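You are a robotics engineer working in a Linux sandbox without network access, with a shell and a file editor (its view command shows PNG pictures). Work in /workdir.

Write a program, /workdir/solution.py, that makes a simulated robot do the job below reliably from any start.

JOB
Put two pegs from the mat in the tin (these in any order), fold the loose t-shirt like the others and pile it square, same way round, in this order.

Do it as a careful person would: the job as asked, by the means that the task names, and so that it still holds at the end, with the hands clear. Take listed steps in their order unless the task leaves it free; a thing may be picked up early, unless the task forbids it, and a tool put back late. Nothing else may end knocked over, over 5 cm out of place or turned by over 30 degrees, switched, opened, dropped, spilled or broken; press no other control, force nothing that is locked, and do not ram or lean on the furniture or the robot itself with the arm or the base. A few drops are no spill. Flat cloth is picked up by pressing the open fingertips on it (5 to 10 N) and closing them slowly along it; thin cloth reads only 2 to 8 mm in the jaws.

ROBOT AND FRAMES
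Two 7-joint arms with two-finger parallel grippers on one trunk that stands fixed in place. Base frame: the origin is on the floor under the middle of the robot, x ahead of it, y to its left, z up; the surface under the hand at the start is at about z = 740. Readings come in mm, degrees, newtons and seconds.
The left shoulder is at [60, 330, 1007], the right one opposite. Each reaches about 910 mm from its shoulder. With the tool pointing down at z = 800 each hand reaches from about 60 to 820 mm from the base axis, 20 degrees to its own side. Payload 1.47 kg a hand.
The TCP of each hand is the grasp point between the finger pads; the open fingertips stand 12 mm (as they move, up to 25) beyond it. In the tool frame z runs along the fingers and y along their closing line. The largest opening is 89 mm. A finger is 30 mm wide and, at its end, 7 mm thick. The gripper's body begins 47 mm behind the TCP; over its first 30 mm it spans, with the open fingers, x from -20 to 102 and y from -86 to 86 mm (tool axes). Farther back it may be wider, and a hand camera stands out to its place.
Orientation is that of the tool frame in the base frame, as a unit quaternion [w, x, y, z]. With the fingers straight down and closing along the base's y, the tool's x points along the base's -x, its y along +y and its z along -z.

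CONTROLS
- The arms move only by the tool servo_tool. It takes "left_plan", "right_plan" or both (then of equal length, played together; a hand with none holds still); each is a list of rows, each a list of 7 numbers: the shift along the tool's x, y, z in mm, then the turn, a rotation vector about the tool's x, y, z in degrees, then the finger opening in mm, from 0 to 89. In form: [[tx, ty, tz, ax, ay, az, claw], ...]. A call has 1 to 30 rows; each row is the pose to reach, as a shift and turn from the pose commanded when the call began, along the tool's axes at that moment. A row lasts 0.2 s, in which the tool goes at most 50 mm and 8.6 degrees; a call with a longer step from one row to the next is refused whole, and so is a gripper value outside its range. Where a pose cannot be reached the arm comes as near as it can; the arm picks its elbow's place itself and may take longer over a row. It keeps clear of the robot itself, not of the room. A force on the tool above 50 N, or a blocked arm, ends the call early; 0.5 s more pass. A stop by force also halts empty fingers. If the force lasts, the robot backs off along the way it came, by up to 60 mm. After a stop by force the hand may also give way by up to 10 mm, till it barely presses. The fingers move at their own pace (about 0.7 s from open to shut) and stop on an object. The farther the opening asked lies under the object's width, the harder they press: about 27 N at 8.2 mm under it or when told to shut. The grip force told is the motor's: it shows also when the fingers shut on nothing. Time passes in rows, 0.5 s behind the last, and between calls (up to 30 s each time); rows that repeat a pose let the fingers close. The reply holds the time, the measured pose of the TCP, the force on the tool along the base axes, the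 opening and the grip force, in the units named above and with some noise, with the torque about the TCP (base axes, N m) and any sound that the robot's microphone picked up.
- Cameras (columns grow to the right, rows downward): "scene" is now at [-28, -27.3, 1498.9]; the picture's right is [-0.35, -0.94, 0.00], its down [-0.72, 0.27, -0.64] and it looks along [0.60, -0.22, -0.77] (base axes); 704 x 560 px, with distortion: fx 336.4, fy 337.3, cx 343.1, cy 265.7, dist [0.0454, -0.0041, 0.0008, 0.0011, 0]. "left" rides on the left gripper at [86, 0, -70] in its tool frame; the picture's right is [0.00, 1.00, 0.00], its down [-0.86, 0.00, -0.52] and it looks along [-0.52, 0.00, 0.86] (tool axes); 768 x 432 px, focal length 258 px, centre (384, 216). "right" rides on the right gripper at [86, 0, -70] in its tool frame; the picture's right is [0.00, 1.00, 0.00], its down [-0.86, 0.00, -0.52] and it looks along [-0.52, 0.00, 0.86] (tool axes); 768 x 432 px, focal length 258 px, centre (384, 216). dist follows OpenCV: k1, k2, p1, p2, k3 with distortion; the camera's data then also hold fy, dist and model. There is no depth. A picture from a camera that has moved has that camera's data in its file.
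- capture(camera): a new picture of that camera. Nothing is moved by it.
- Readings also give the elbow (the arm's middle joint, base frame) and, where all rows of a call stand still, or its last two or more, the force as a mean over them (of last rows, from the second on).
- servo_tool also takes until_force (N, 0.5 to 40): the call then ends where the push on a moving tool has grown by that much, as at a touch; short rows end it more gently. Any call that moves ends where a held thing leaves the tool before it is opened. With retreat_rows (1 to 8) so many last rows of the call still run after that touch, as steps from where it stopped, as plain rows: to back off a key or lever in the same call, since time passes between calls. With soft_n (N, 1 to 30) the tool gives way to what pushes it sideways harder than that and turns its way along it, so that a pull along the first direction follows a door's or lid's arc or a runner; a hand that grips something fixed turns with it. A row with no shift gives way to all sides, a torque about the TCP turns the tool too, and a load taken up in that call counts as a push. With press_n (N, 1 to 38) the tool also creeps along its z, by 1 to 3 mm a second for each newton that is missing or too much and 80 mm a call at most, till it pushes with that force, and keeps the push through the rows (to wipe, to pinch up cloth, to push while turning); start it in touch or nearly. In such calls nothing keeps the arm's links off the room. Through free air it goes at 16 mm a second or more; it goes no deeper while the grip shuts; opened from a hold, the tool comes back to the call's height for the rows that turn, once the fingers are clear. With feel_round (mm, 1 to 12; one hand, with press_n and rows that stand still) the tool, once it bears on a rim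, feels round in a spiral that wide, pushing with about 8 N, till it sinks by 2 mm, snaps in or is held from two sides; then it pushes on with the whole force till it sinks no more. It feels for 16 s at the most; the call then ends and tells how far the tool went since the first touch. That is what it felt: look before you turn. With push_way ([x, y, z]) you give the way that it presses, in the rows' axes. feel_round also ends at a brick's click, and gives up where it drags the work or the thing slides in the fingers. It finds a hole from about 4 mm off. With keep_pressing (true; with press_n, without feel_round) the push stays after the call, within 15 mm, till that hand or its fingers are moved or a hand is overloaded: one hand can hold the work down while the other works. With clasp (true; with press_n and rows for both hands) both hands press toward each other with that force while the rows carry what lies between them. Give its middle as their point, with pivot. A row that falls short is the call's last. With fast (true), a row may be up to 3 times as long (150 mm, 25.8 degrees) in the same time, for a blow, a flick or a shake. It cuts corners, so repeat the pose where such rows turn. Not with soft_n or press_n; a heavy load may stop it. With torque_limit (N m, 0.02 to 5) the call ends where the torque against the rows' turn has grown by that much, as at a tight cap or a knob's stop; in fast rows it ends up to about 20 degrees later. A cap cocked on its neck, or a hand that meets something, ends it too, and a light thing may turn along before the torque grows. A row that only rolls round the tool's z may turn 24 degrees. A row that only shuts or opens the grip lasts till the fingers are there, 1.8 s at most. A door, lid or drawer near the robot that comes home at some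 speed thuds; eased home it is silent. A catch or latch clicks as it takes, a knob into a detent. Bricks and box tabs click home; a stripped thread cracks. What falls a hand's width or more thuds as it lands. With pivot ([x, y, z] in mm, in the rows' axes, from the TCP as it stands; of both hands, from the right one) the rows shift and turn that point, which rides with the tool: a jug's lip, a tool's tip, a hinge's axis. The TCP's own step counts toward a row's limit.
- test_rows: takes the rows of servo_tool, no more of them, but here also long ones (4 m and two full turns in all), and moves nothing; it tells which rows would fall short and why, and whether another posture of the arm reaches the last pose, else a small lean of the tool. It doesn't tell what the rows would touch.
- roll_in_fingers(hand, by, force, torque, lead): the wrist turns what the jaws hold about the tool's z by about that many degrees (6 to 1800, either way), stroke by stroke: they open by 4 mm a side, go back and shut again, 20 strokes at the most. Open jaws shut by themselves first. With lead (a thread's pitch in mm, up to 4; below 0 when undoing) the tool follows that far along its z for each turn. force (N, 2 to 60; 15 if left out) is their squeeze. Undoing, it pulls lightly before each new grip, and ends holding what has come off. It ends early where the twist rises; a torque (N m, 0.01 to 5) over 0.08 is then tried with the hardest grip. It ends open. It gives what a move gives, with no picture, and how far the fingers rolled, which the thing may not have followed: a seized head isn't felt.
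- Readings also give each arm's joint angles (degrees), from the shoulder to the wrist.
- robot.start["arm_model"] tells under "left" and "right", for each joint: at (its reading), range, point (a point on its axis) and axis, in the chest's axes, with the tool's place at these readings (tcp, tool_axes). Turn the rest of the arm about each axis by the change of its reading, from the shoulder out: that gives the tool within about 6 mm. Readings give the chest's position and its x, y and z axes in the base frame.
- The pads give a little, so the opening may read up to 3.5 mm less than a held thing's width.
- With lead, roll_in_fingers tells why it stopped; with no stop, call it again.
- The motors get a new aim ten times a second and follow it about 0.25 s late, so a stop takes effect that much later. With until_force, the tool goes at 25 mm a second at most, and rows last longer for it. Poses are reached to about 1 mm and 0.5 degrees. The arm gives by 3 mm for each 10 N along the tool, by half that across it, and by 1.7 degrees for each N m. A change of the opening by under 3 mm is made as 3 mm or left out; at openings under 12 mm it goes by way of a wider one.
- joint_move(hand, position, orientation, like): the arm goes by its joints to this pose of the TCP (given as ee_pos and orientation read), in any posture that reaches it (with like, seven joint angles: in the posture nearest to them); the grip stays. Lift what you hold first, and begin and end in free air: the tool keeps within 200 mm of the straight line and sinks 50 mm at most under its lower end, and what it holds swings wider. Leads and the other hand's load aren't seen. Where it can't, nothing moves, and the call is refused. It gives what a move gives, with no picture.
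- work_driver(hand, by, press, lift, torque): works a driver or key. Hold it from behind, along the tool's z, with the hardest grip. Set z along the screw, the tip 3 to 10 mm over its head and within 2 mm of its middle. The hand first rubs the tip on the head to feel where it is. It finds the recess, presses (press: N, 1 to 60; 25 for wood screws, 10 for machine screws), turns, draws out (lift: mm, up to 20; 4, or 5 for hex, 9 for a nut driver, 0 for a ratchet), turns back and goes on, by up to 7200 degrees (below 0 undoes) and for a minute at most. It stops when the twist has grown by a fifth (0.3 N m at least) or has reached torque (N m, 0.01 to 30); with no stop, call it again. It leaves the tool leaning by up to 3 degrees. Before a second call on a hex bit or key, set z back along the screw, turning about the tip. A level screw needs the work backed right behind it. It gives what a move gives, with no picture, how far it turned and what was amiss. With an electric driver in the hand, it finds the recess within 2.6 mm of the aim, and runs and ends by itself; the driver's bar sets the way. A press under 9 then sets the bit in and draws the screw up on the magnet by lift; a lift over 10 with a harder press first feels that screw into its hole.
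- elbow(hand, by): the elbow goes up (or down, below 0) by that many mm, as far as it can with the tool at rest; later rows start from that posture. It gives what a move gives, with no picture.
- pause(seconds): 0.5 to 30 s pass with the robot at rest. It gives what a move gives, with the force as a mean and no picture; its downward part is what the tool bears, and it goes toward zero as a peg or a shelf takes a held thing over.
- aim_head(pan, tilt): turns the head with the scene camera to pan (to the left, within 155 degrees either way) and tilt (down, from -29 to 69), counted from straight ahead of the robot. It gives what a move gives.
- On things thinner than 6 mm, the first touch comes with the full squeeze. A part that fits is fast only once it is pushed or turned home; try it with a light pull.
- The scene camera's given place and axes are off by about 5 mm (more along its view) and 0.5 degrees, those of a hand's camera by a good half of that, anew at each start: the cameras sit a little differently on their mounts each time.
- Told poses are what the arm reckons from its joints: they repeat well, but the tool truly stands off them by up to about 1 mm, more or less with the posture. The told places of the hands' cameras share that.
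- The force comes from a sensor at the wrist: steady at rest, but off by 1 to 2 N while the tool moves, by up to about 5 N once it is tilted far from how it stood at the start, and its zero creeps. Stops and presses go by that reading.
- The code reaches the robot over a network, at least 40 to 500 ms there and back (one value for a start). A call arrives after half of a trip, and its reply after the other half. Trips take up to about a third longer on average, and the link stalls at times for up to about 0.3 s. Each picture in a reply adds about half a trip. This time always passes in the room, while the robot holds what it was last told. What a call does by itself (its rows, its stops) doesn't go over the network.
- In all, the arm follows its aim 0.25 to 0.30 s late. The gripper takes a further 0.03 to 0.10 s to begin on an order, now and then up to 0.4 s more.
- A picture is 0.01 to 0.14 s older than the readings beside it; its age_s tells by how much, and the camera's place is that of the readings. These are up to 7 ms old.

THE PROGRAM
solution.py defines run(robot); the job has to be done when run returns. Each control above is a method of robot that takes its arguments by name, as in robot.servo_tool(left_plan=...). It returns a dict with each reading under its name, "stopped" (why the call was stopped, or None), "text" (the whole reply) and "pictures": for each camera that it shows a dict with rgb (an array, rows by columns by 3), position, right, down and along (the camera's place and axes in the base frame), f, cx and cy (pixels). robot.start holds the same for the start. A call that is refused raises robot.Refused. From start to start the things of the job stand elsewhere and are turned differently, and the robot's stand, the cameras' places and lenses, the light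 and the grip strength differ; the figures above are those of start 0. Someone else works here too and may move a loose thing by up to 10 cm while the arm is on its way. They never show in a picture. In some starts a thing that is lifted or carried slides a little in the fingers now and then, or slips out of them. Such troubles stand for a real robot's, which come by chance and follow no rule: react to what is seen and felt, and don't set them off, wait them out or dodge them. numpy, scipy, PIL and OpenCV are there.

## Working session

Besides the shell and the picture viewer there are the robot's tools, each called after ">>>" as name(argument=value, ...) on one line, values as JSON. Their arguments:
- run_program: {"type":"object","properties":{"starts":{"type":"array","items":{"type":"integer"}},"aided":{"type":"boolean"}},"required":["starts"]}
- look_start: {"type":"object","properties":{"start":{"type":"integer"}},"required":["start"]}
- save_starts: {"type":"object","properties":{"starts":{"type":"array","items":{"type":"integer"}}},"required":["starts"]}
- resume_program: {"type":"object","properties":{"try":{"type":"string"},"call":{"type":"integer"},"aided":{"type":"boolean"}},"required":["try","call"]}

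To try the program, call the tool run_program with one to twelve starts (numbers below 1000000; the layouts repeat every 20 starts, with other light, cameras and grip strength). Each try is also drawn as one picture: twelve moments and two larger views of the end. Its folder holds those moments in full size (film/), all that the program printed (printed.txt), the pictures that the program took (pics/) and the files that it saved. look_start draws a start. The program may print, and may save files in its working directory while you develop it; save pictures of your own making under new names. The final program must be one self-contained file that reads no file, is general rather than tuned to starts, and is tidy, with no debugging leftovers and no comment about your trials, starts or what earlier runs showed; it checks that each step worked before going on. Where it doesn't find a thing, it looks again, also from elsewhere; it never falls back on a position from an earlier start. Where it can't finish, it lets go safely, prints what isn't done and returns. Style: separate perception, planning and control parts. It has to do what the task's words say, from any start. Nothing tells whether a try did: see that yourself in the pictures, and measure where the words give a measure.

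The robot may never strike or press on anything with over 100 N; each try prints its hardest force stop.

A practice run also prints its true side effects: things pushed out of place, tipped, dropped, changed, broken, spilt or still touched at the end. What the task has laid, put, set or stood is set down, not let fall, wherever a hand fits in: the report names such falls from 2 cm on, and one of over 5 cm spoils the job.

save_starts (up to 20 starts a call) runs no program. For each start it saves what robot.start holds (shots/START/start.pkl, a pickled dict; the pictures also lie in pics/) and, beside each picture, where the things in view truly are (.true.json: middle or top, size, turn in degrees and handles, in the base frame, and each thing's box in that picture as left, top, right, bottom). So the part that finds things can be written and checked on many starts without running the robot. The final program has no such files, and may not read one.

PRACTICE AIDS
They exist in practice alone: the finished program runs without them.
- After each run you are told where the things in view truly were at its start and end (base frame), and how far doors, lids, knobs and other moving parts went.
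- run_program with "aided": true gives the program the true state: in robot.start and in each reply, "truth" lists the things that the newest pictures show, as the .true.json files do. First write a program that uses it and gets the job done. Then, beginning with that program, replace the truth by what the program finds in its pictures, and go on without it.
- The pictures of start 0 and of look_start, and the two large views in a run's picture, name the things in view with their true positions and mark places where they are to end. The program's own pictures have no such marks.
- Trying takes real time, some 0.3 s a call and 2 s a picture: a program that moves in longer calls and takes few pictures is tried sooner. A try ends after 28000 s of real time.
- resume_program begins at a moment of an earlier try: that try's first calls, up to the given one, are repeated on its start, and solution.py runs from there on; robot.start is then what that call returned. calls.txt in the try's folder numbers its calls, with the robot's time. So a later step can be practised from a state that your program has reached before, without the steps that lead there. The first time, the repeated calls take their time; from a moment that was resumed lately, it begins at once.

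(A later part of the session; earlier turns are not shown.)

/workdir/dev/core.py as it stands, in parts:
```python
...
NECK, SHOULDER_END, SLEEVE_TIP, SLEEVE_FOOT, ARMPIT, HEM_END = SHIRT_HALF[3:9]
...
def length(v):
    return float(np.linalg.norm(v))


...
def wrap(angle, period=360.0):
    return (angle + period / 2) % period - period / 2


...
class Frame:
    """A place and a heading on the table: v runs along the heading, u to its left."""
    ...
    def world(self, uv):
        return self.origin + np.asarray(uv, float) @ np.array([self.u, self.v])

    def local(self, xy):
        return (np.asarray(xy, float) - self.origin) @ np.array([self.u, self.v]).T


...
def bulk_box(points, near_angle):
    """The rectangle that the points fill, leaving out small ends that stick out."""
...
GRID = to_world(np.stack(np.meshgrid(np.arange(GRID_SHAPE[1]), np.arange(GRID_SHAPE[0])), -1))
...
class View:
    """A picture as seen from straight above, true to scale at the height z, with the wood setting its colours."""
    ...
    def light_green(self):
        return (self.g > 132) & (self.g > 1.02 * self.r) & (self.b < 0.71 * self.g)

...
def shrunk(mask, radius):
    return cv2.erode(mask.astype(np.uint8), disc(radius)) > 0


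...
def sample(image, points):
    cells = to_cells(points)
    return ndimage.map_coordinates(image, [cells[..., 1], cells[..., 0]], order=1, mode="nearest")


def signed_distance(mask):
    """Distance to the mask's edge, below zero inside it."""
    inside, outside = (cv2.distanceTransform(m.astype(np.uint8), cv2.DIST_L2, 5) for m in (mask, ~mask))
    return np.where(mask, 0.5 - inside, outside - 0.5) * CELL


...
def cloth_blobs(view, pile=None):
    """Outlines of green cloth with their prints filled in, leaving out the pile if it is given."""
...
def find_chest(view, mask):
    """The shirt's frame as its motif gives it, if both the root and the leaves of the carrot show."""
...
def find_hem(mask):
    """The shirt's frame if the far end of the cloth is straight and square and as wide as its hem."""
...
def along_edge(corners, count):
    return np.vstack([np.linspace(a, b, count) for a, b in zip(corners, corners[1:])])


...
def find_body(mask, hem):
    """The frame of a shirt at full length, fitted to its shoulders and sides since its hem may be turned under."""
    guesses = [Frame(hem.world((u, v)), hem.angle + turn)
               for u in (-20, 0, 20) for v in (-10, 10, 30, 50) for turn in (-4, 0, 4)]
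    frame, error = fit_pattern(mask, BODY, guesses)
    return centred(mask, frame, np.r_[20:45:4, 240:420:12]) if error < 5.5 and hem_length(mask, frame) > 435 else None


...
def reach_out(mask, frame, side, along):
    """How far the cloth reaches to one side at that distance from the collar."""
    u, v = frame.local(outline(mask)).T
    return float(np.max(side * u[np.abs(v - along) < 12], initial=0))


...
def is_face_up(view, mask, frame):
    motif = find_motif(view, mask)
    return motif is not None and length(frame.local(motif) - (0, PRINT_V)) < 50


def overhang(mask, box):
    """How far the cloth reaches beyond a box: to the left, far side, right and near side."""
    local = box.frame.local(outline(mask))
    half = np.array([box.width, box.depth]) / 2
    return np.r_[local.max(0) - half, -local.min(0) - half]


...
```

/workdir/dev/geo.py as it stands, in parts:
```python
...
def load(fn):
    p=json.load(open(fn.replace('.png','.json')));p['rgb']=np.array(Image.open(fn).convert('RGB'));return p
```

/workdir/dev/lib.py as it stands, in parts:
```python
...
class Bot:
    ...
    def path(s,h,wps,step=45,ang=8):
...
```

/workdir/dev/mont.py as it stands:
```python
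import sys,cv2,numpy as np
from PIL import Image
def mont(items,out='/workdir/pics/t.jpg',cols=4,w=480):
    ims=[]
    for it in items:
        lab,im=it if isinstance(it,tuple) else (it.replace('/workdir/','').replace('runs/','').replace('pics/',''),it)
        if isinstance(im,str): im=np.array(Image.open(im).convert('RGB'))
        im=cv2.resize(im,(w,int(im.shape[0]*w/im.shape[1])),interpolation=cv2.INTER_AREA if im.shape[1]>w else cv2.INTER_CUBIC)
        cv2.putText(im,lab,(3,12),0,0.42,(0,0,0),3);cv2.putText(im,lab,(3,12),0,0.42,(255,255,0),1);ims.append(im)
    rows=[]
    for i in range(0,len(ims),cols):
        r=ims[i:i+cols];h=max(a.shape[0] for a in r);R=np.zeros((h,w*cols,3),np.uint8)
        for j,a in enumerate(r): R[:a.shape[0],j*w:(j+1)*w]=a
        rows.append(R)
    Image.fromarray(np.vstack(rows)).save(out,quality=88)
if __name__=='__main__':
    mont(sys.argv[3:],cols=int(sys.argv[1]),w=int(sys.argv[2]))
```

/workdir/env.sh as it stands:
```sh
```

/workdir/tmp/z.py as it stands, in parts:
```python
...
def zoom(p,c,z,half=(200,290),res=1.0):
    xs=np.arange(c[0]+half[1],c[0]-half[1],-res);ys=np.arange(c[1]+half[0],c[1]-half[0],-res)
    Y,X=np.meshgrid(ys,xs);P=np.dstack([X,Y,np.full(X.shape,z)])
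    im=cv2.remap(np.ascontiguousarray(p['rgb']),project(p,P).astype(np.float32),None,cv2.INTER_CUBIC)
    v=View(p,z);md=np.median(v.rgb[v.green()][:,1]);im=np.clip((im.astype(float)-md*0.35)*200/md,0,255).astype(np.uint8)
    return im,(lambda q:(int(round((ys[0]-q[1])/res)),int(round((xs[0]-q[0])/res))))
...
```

```bash
cd /workdir; . ./env.sh; cat > tmp/coll.py <<'EOF'
"""collects flat states, strips and packs from all whole runs"""
import sys,glob,os,pickle,json
sys.path[:0]=['/workdir/dev','/workdir/tmp']
from core import *
from geo import load
out=[]
for d in sorted(glob.glob('/workdir/runs/02[0-8]_start*')+glob.glob('/workdir/runs/03[0-9]_start*')):
    fs=sorted(glob.glob(d+'/pics/*_right.png'))[1:]
    for f in fs:
        pos=json.load(open(f[:-3]+'json'))['position']
        if abs(pos[2]-1305)<5:
            p=load(f);v=View(p,744);bl=[b for b in cloth_blobs(v) if GRID[b].mean(0)[1]>-600]
            if not bl: continue
            m=bl[0]
            if GRID[m][:,1].min()<-700: m=m&(GRID[...,1]>-650)
            hem=find_hem(m);b=hem and find_body(m,hem)
            if b and not is_face_up(v,m,b): out.append(('flat',f,(*b.origin,b.angle)))
        elif abs(pos[2]-1180)<6:
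            out.append(('pack',f,None))
pickle.dump(out,open('/workdir/tmp/coll.pkl','wb'));print(len(out),sum(o[0]=='flat' for o in out))
EOF
python3 tmp/coll.py; cat > tmp/flat.py <<'EOF'
import sys,pickle
sys.path[:0]=['/workdir/dev','/workdir/tmp']
from core import *
from geo import load
from mont import mont
from z import zoom
it=[]
for k,f,fr in pickle.load(open('/workdir/tmp/coll.pkl','rb')):
    if k!='flat': continue
    p=load(f);v=View(p,744);m=[b for b in cloth_blobs(v) if GRID[b].mean(0)[1]>-600][0];fr=Frame(fr[:2],fr[2]);D=signed_distance(m)
    sh=along_edge([NECK,SHOULDER_END],8);sd=along_edge([(176,235),(175,420)],12)
    g=[sample(D,fr.world(e*(s,1))).mean() for e in(sh,sd) for s in(1,-1)]
    w=np.mean([reach_out(m,fr,1,a)+reach_out(m,fr,-1,a) for a in(330,370,410)])
    med=np.median(v.g[m]);dark=(cv2.GaussianBlur(v.g,(0,0),1.0)<0.68*med)&shrunk(m,4)
    name=f[14:17]+':'+f.split('start')[1].split('/')[0]+':'+f[-13:-10]
    bad=max(g[:2])>5 or w<335 or dark.sum()*4>100
    print(name,'sh',np.round(g[:2],1),'side',np.round(g[2:],1),'w %.0f'%w,'dark',dark.sum()*4,'*' if bad else '')
    if bad: it.append((name+' sh%.0f w%.0f d%d'%(max(g[:2]),w,dark.sum()*4),zoom(p,fr.world((0,240)),744,(280,280))[0]))
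mont(it,cols=6,w=300)
EOF
python3 tmp/flat.py
```

```text
119 39
020:64:087 sh [2.2 1.2] side [3.4 3.2] w 343 dark 0 
020:64:092 sh [0.8 1. ] side [3.1 3. ] w 344 dark 0 
021:64:087 sh [1.1 0.8] side [3.5 3.1] w 343 dark 0 
021:64:092 sh [2.  1.2] side [3.4 2.9] w 344 dark 0 
022:64:087 sh [1.4 1. ] side [3.5 3.2] w 343 dark 0 
022:64:092 sh [1.1 1.1] side [2.9 3. ] w 344 dark 0 
023:64:087 sh [1.8 0.9] side [3.5 3.2] w 343 dark 0 
023:64:092 sh [2.  0.9] side [3.2 2.7] w 344 dark 0 
024:93:154 sh [0.3 4.1] side [1.  0.5] w 348 dark 32 
024:98:080 sh [3.  0.9] side [2.3 2.6] w 343 dark 12 
025:102:143 sh [2.3 0.1] side [5.7 5.4] w 336 dark 24 
025:105:084 sh [0.5 2.1] side [0.6 0.9] w 347 dark 0 
025:109:082 sh [2.3 1.5] side [3.9 4.1] w 341 dark 8 
025:110:097 sh [6.2 5.8] side [3.  3.2] w 342 dark 100 *
027:120:106 sh [4.6 1.2] side [3.8 3.7] w 340 dark 172 *
027:123:100 sh [3.  0.2] side [5.6 6. ] w 337 dark 12 
027:127:091 sh [3.2 1.2] side [0.  0.1] w 349 dark 4 
027:131:182 sh [ 3.7 -0.7] side [1.2 1.7] w 348 dark 0 
027:134:083 sh [0.9 0.8] side [5.3 5.2] w 337 dark 0 
027:136:098 sh [4.7 1.2] side [2.5 2.9] w 343 dark 16 
028:201:151 sh [ 4.7 -1.7] side [11.2 12.6] w 322 dark 920 *
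028:201:157 sh [ 4.8 -2.1] side [11.6 12.6] w 321 dark 476 *
028:205:079 sh [-0.1  2. ] side [5.2 4.9] w 337 dark 8 
028:206:089 sh [2.9 0.5] side [4.5 4.5] w 340 dark 8 
028:208:078 sh [1.5 0.7] side [3.  2.9] w 343 dark 0 
028:212:092 sh [5.3 5.7] side [9.1 8.6] w 330 dark 72 *
028:212:295 sh [3. 1.] side [4.3 4.4] w 343 dark 32 
028:215:079 sh [ 2.6 -0.1] side [3.4 3.2] w 341 dark 0 
028:217:097 sh [4.9 3.1] side [0.7 0.7] w 346 dark 288 *
028:219:104 sh [2.9 1.2] side [3.9 4.1] w 339 dark 24 
028:219:220 sh [6.  0.2] side [3.6 4.5] w 340 dark 0 *
028:222:092 sh [ 4.7 -1.3] side [4.9 4.3] w 339 dark 216 *
028:222:229 sh [6.5 1.5] side [1.  1.8] w 347 dark 8 *
028:224:083 sh [2.6 1.8] side [3.9 3.7] w 341 dark 24 
028:233:080 sh [2.4 1.9] side [8.4 8.5] w 331 dark 140 *
028:233:219 sh [3.8 0.3] side [3.4 3.7] w 343 dark 0 
028:233:362 sh [-2.6  8.8] side [3.8 2.3] w 344 dark 140 *
028:233:630 sh [ 3.3 -1.8] side [4.2 4.5] w 340 dark 24 
028:238:079 sh [2.4 1.3] side [3.4 3.4] w 341 dark 0 
```

View /workdir/pics/t.jpg

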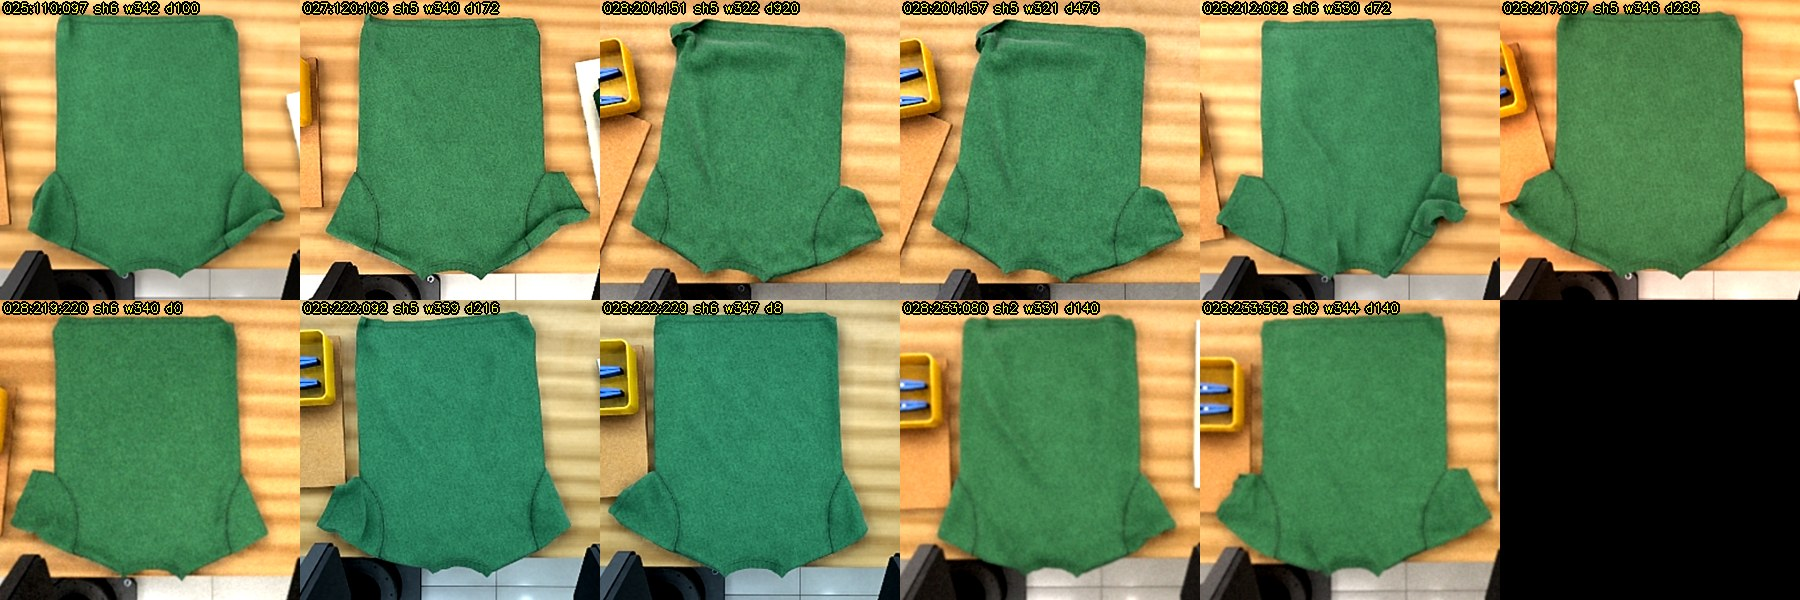

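```bash
cd /workdir; . ./env.sh; cat > tmp/packs.py <<'EOF'
import sys,pickle
sys.path[:0]=['/workdir/dev','/workdir/tmp']
from core import *
from geo import load
from mont import mont
from z import zoom
it=[];seen=set()
for k,f,fr in pickle.load(open('/workdir/tmp/coll.pkl','rb')):
    if k!='pack' or f[14:17] in('020','021','022'): continue
    p=load(f);v=View(p,752);m=min(cloth_blobs(v),key=lambda m:length(GRID[m].mean(0)-np.array(p['position'][:2])-(30,0)));pk=bulk_box(GRID[m],0)
    core=shrunk(m,8);med=np.median(v.g[m]);g=cv2.GaussianBlur(v.g,(0,0),1.0)
    u,w=pk.frame.local(GRID).transpose(2,0,1);low=core&(w<pk.depth/2-70)
    d1=((g<0.68*med)&low).sum()*4;d2=((g<0.8*med)&low).sum()*4
    L=pk.frame.local(GRID[(v.r>0.75*v.g)&(v.b>0.6*v.g)&(v.g>1.25*med)&core&(w<0)])
    lv=pk.frame.local(GRID[v.light_green()&shrunk(m,10)]);ch=find_chest(v,m)
    lw=np.percentile(L[:,0],[1,99]).round() if len(L) else None
    name=f[14:17]+':'+f.split('start')[1].split('/')[0]+':'+f[-13:-10]
    print(name,'%.0fx%.0f a%.0f'%(pk.width,pk.depth,pk.frame.angle),'dark',d1,d2,'letters',lw,lw is not None and lw[1]-lw[0],'leaves',np.median(lv,0).round() if len(lv) else None,'turn',ch and round(wrap(ch.angle-180-pk.frame.angle)),'stick',overhang(m,pk).max().round())
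    key=(name[:-4],p['position'][0]<650 and f)
    if p['position'][0]<650: it.append((name+' %d %d'%(d1,d2),zoom(p,pk.frame.origin,752,(140,140),0.8)[0]))
mont(it,cols=7,w=257)
EOF
python3 tmp/packs.py
```

```text
023:64:151 211x230 a-4 dark 0 0 letters [-68.  63.] 131.0 leaves [-1. 14.] turn 0 stick 7.0
023:64:158 211x231 a-5 dark 0 8 letters [-68.  63.] 131.0 leaves [-2. 17.] turn 1 stick 7.0
023:64:171 211x231 a-5 dark 0 8 letters [-68.  63.] 131.0 leaves [-2. 17.] turn 1 stick 8.0
024:93:215 221x235 a-1 dark 0 0 letters [-66.  61.] 127.0 leaves [-8. 14.] turn -3 stick 6.0
024:93:221 220x235 a0 dark 0 0 letters [-66.  60.] 126.0 leaves [-9. 17.] turn -5 stick 6.0
024:93:233 221x234 a-1 dark 0 0 letters [-66.  59.] 125.0 leaves [-7. 18.] turn -2 stick 5.0
024:98:131 220x235 a-1 dark 0 264 letters [-57.  65.] 122.0 leaves [ 9. 14.] turn 1 stick 7.0
024:98:138 220x237 a-1 dark 0 24 letters [-57.  65.] 122.0 leaves [ 9. 13.] turn 1 stick 7.0
024:98:153 218x237 a0 dark 0 8 letters [-57.  65.] 122.0 leaves [ 7. 16.] turn 0 stick 8.0
025:102:203 212x240 a-4 dark 0 0 letters [-63.  65.] 128.0 leaves [-0. 16.] turn 0 stick 5.0
025:102:211 211x241 a-4 dark 0 52 letters [-63.  65.] 128.0 leaves [ 1. 18.] turn 4 stick 6.0
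025:102:218 211x240 a-4 dark 0 20 letters [-64.  65.] 129.0 leaves [ 1. 19.] turn 4 stick 7.0
025:102:233 210x239 a-4 dark 0 0 letters [-63.  64.] 127.0 leaves [ 1. 20.] turn 0 stick 5.0
025:109:149 214x227 a0 dark 424 1340 letters [-65.  57.] 122.0 leaves [ 1. 25.] turn 0 stick 6.0
025:109:157 213x228 a-2 dark 68 544 letters [-64.  58.] 122.0 leaves [ 3. 25.] turn 5 stick 6.0
025:109:173 214x229 a-2 dark 64 640 letters [-65.  58.] 123.0 leaves [ 3. 27.] turn 5 stick 5.0
025:110:166 210x222 a0 dark 540 1840 letters [-57.  63.] 120.0 leaves [13. 25.] turn 11 stick 6.0
025:110:174 209x225 a-2 dark 308 1668 letters [-57.  64.] 121.0 leaves [15. 28.] turn 12 stick 8.0
025:110:188 210x222 a0 dark 564 1692 letters [-57.  65.] 122.0 leaves [13. 29.] turn 7 stick 6.0
027:120:161 214x230 a1 dark 64 332 letters [-69.  57.] 126.0 leaves [-12.  25.] turn -8 stick 7.0
027:120:169 214x231 a0 dark 132 392 letters [-68.  57.] 125.0 leaves [-9. 25.] turn -4 stick 9.0
027:120:183 213x231 a1 dark 76 364 letters [-68.  59.] 127.0 leaves [-10.  25.] turn -4 stick 9.0
027:123:155 205x234 a4 dark 0 8 letters [-56.  64.] 120.0 leaves [ 7. 26.] turn -1 stick 10.0
027:123:163 204x235 a5 dark 0 0 letters [-54.  67.] 121.0 leaves [ 9. 27.] turn 5 stick 10.0
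027:123:177 204x235 a5 dark 0 0 letters [-54.  66.] 120.0 leaves [ 9. 27.] turn 5 stick 11.0
027:127:147 206x234 a1 dark 0 0 letters [-63.  64.] 127.0 leaves [-2. 31.] turn -7 stick 12.0
027:127:155 206x234 a1 dark 0 0 letters [-63.  63.] 126.0 leaves [-1. 31.] turn -5 stick 11.0
027:127:178 206x235 a2 dark 0 0 letters [-63.  65.] 128.0 leaves [-1. 32.] turn -2 stick 11.0
027:131:238 213x236 a5 dark 0 4 letters [-64.  63.] 127.0 leaves [ 4. 26.] turn -2 stick 8.0
027:131:245 211x238 a5 dark 0 0 letters [-62.  65.] 127.0 leaves [ 3. 28.] turn 3 stick 7.0
027:131:260 212x238 a5 dark 0 0 letters [-62.  65.] 127.0 leaves [ 4. 29.] turn 2 stick 7.0
027:134:139 208x229 a-3 dark 0 12 letters [-58.  66.] 124.0 leaves [ 8. 32.] turn 7 stick 9.0
027:134:147 207x231 a-3 dark 0 108 letters [-57.  66.] 123.0 leaves [ 9. 34.] turn 6 stick 8.0
027:134:163 207x232 a-3 dark 0 168 letters [-56.  69.] 125.0 leaves [10. 34.] turn 3 stick 8.0
027:136:152 208x236 a2 dark 0 372 letters [-51.  71.] 122.0 leaves [19. 30.] turn 8 stick 11.0
027:136:160 208x236 a4 dark 0 508 letters [-48.  73.] 121.0 leaves [20. 30.] turn 6 stick 8.0
027:136:174 208x236 a4 dark 0 536 letters [-48.  73.] 121.0 leaves [20. 30.] turn 6 stick 7.0
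028:201:205 219x228 a-10 dark 0 160 letters [-62.  60.] 122.0 leaves [ 0. 26.] turn 0 stick 8.0
028:201:213 217x227 a-10 dark 0 52 letters [-61.  59.] 120.0 leaves [-0. 26.] turn -2 stick 8.0
028:201:225 218x227 a-10 dark 0 80 letters [-61.  60.] 121.0 leaves [-0. 27.] turn -1 stick 7.0
028:205:138 193x226 a-5 dark 496 1472 letters [-54.  37.] 91.0 leaves [ 3. 26.] turn 12 stick 9.0
028:205:146 193x227 a-6 dark 260 1384 letters [-57.  37.] 94.0 leaves [-1. 25.] turn 6 stick 8.0
028:205:161 193x227 a-6 dark 312 1380 letters [-56.  37.] 93.0 leaves [-0. 27.] turn 8 stick 9.0
028:206:140 204x237 a0 dark 0 40 letters [-64.  64.] 128.0 leaves [ 0. 24.] turn 3 stick 4.0
028:206:148 204x237 a-1 dark 0 24 letters [-65.  63.] 128.0 leaves [ 3. 23.] turn 4 stick 5.0
028:206:163 204x237 a0 dark 0 44 letters [-64.  64.] 128.0 leaves [ 2. 24.] turn 3 stick 4.0
028:208:130 208x233 a4 dark 0 332 letters [-63.  60.] 123.0 leaves [-1. 14.] turn -4 stick 4.0
028:208:138 207x235 a2 dark 0 88 letters [-61.  62.] 123.0 leaves [ 0. 15.] turn -5 stick 3.0
028:208:161 208x234 a1 dark 0 68 letters [-62.  62.] 124.0 leaves [ 0. 16.] turn -5 stick 4.0
028:212:158 227x229 a0 dark 0 16 letters [-57.  61.] 118.0 leaves [ 5. 32.] turn -3 stick 10.0
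028:212:166 223x230 a2 dark 0 16 letters [-54.  61.] 115.0 leaves [ 6. 36.] turn -2 stick 9.0
028:212:178 223x230 a1 dark 0 120 letters [-54.  61.] 115.0 leaves [ 7. 35.] turn -1 stick 10.0
028:212:341 203x237 a3 dark 0 0 letters [-52.  72.] 124.0 leaves [15. 31.] turn 5 stick 8.0
028:212:348 201x239 a3 dark 0 0 letters [-51.  74.] 125.0 leaves [17. 32.] turn 4 stick 7.0
028:212:362 201x239 a3 dark 0 0 letters [-52.  72.] 124.0 leaves [15. 33.] turn 0 stick 9.0
028:215:131 214x229 a0 dark 0 304 letters [-65.  61.] 126.0 leaves [-7. 30.] turn -3 stick 8.0
028:215:139 214x231 a2 dark 0 124 letters [-65.  61.] 126.0 leaves [-10.  31.] turn -9 stick 10.0
028:215:155 214x231 a2 dark 0 100 letters [-65.  61.] 126.0 leaves [-8. 32.] turn -5 stick 9.0
028:217:147 217x237 a5 dark 0 0 letters [-60.  66.] 126.0 leaves [-0. 30.] turn -2 stick 10.0
028:217:155 216x241 a4 dark 0 0 letters [-60.  67.] 127.0 leaves [ 3. 29.] turn 3 stick 8.0
028:217:171 216x242 a5 dark 0 0 letters [-60.  67.] 127.0 leaves [ 2. 30.] turn 2 stick 9.0
028:219:274 202x233 a5 dark 0 420 letters [-46.  70.] 116.0 leaves [ 8. 26.] turn -2 stick 11.0
028:219:282 202x234 a6 dark 0 516 letters [-45.  71.] 116.0 leaves [ 9. 27.] turn -3 stick 8.0
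028:219:296 202x234 a6 dark 0 424 letters [-45.  71.] 116.0 leaves [ 9. 27.] turn -3 stick 9.0
028:222:282 209x232 a5 dark 0 124 letters [-50.  71.] 121.0 leaves [ 8. 25.] turn -2 stick 9.0
028:222:289 208x233 a5 dark 0 376 letters [-48.  73.] 121.0 leaves [ 8. 25.] turn -1 stick 8.0
028:222:303 208x233 a5 dark 0 348 letters [-48.  72.] 120.0 leaves [ 8. 25.] turn -2 stick 9.0
028:224:135 211x231 a-4 dark 0 48 letters [-62.  65.] 127.0 leaves [ 6. 23.] turn 7 stick 5.0
028:224:143 210x232 a-2 dark 0 132 letters [-61.  67.] 128.0 leaves [ 7. 23.] turn 5 stick 6.0
028:224:158 210x231 a0 dark 0 132 letters [-57.  69.] 126.0 leaves [ 5. 25.] turn 0 stick 8.0
028:233:428 207x234 a-1 dark 996 1956 letters [-80.  46.] 126.0 leaves [-24.  13.] turn -6 stick 6.0
028:233:435 206x233 a-3 dark 108 700 letters [-78.  47.] 125.0 leaves [-25.  19.] turn -8 stick 7.0
028:233:450 206x235 a-3 dark 92 588 letters [-79.  47.] 126.0 leaves [-25.  20.] turn -7 stick 7.0
028:233:456 206x233 a-4 dark 52 640 letters [-78.  47.] 125.0 leaves [-26.  20.] turn -6 stick 6.0
028:238:131 208x229 a0 dark 0 52 letters [-58.  66.] 124.0 leaves [ 6. 34.] turn 3 stick 9.0
028:238:139 208x230 a1 dark 0 48 letters [-59.  65.] 124.0 leaves [ 5. 33.] turn 3 stick 9.0
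028:238:154 206x231 a-0 dark 0 8 letters [-59.  65.] 124.0 leaves [ 7. 35.] turn 4 stick 10.0
```

View /workdir/pics/t.jpg

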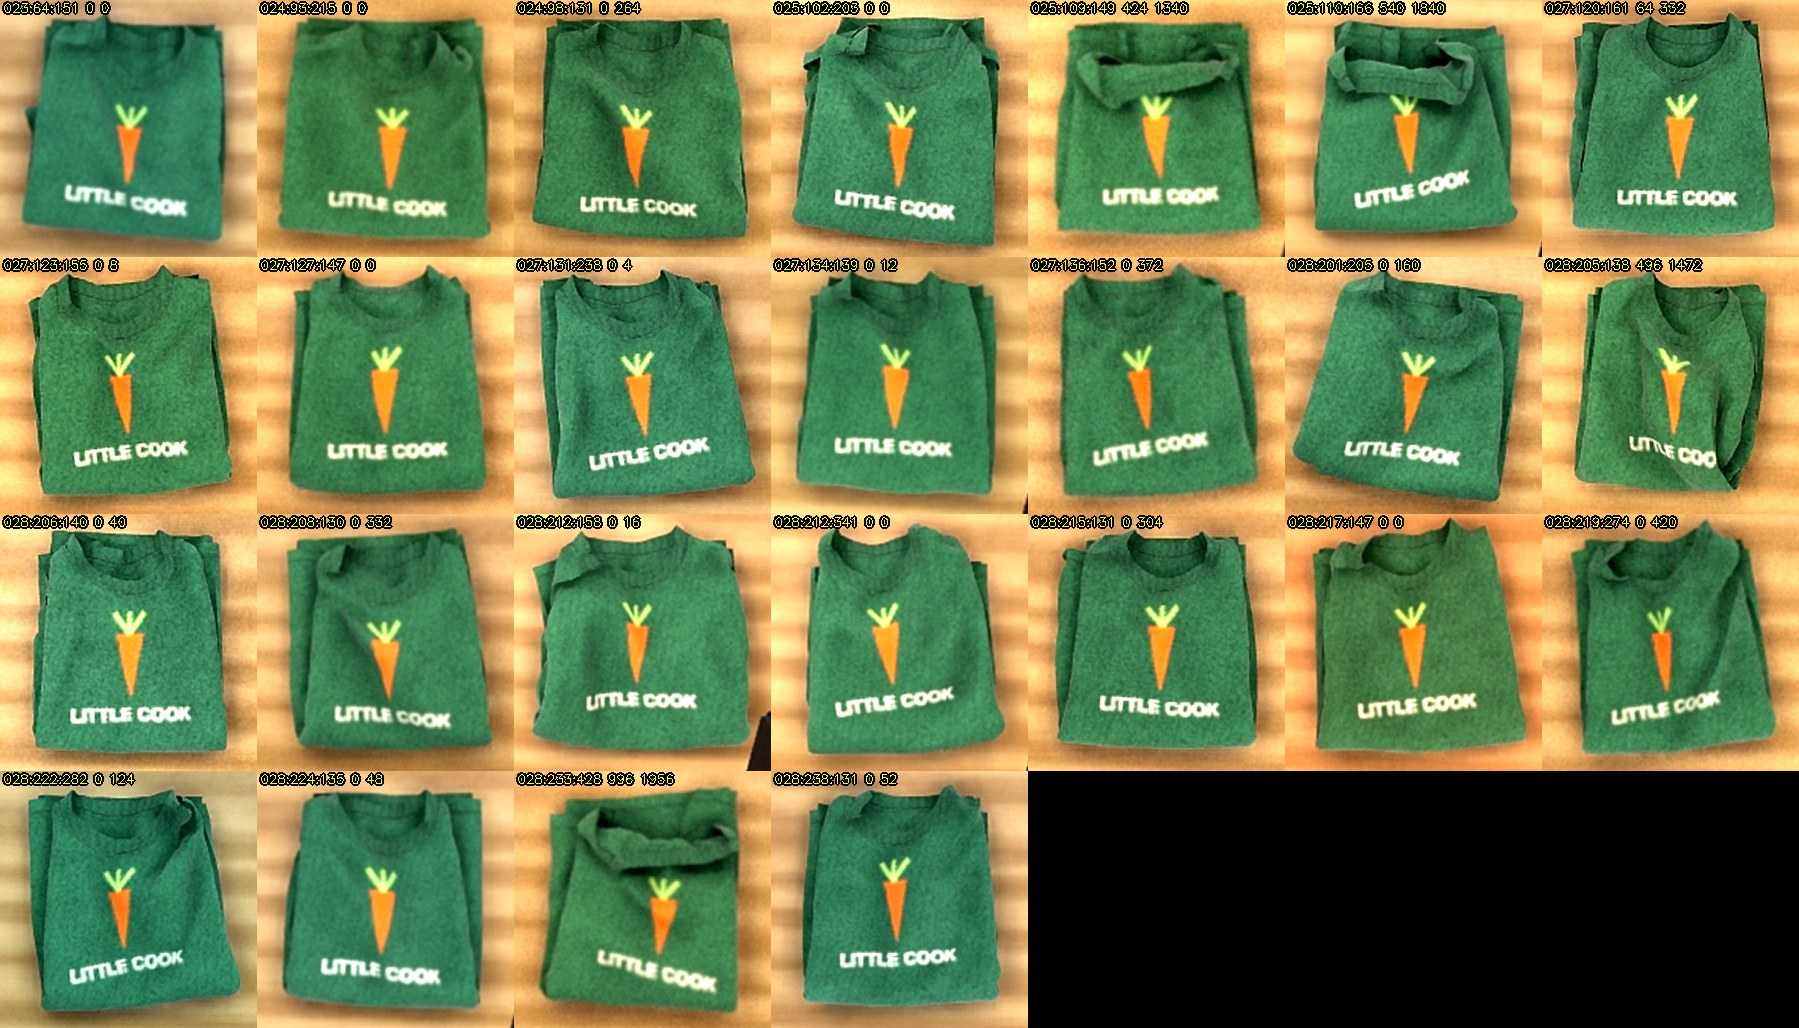

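```bash
cd /workdir; . /workdir/env.sh; ls; wc -l parts/*.py; cat parts/1_geometry.py
```

```text
dev
env.sh
parts
pics
runs
shots
sim
solution.py
stamps
start0
tmp
  118 parts/1_geometry.py
  399 parts/2_perception.py
  247 parts/3_planning.py
  177 parts/4_control.py
  592 parts/5_job.py
 1533 total
"""Puts two pegs in the tin, then spreads, folds and piles the loose t-shirt.

Lengths are in mm, angles in degrees, places in the robot's base frame.
"""
import contextlib
import math
from collections import namedtuple

import cv2
import numpy as np
from scipy import ndimage
from scipy.spatial.transform import Rotation

HANDS = ("left", "right")
SIDE = {"left": 1.0, "right": -1.0}
SHOULDER = {"left": np.array([60.0, 330.0, 1007.0]), "right": np.array([60.0, -330.0, 1007.0])}
TABLE_Z = 740.0
TABLE_NEAR, TABLE_LEFT, TABLE_RIGHT = 280.0, 175.0, -1020.0
BOARD_TOP = 8.0
TIN_RIM = 48.0
PEG_TOP = 22.0
PEG_SIZE = np.array([18.0, 74.0])

# Half of a flat t-shirt as (u, v): u runs across it, v from the top of the collar to the hem.
SHIRT_HALF = np.array([(0, 17), (20, 15), (40, 9), (57, 0), (148, 43), (268, 120), (216, 214), (177, 204),
                       (174, 490), (0, 490)], float)
NECK, SHOULDER_END, SLEEVE_TIP, SLEEVE_FOOT, ARMPIT, HEM_END = SHIRT_HALF[3:9]
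LEAVES_V, PRINT_V = 84.0, 118.0


class Mishap(Exception):
    """A step did not go as planned, so the scene has to be looked at again."""


# ------------------------------------------------------------------ geometry

def unit(v):
    v = np.asarray(v, float)
    return v / max(np.linalg.norm(v), 1e-9)


def length(v):
    return float(np.linalg.norm(v))


def way(angle):
    return np.array([math.cos(math.radians(angle)), math.sin(math.radians(angle))])


def heading(v):
    return math.degrees(math.atan2(v[1], v[0]))


def wrap(angle, period=360.0):
    return (angle + period / 2) % period - period / 2


def across(v):
    return np.array([-v[1], v[0]])


def at(xy, z):
    return np.array([xy[0], xy[1], z], float)


def nearest(points, place):
    return points[np.argmin(np.linalg.norm(points - place, axis=1))]


class Frame:
    """A place and a heading on the table: v runs along the heading, u to its left."""

    def __init__(self, origin, angle):
        self.origin, self.angle = np.asarray(origin, float), float(angle)
        self.v = way(angle)
        self.u = across(self.v)

    def world(self, uv):
        return self.origin + np.asarray(uv, float) @ np.array([self.u, self.v])

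    def local(self, xy):
        return (np.asarray(xy, float) - self.origin) @ np.array([self.u, self.v]).T


Box = namedtuple("Box", "frame width depth")


def box_corners(box, margin=0.0):
    half = np.array([box.width / 2 + margin, box.depth / 2 + margin])
    return box.frame.world(half * [(-1, -1), (1, -1), (1, 1), (-1, 1)])


def gap_to(box, points):
    """How far points lie outside a box."""
    beyond = np.abs(box.frame.local(points)) - (box.width / 2, box.depth / 2)
    return np.linalg.norm(np.maximum(beyond, 0), axis=-1)


def bounding_box(points, near_angle=None):
    """Smallest rectangle round the points, headed along its long side or nearest to a given angle."""
    centre, (depth, width), angle = cv2.minAreaRect(np.asarray(points, np.float32))
    turns = int(width > depth) if near_angle is None else round((near_angle - angle) / 90.0)
    if turns % 2:
        depth, width = width, depth
    return Box(Frame(centre, wrap(angle + 90.0 * turns)), width, depth)


def bulk_box(points, near_angle):
    """The rectangle that the points fill, leaving out small ends that stick out."""
    def box_at(angle):
        frame = Frame((0, 0), angle)
        low, high = np.percentile(frame.local(points), [1, 99], axis=0)
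        return Box(Frame(frame.world((low + high) / 2), wrap(angle)), *((high - low) / 0.98))

    rough = bounding_box(points, near_angle).frame.angle
    return min((box_at(rough + turn) for turn in np.arange(-15, 15.1, 0.5)), key=lambda box: box.width * box.depth)
```

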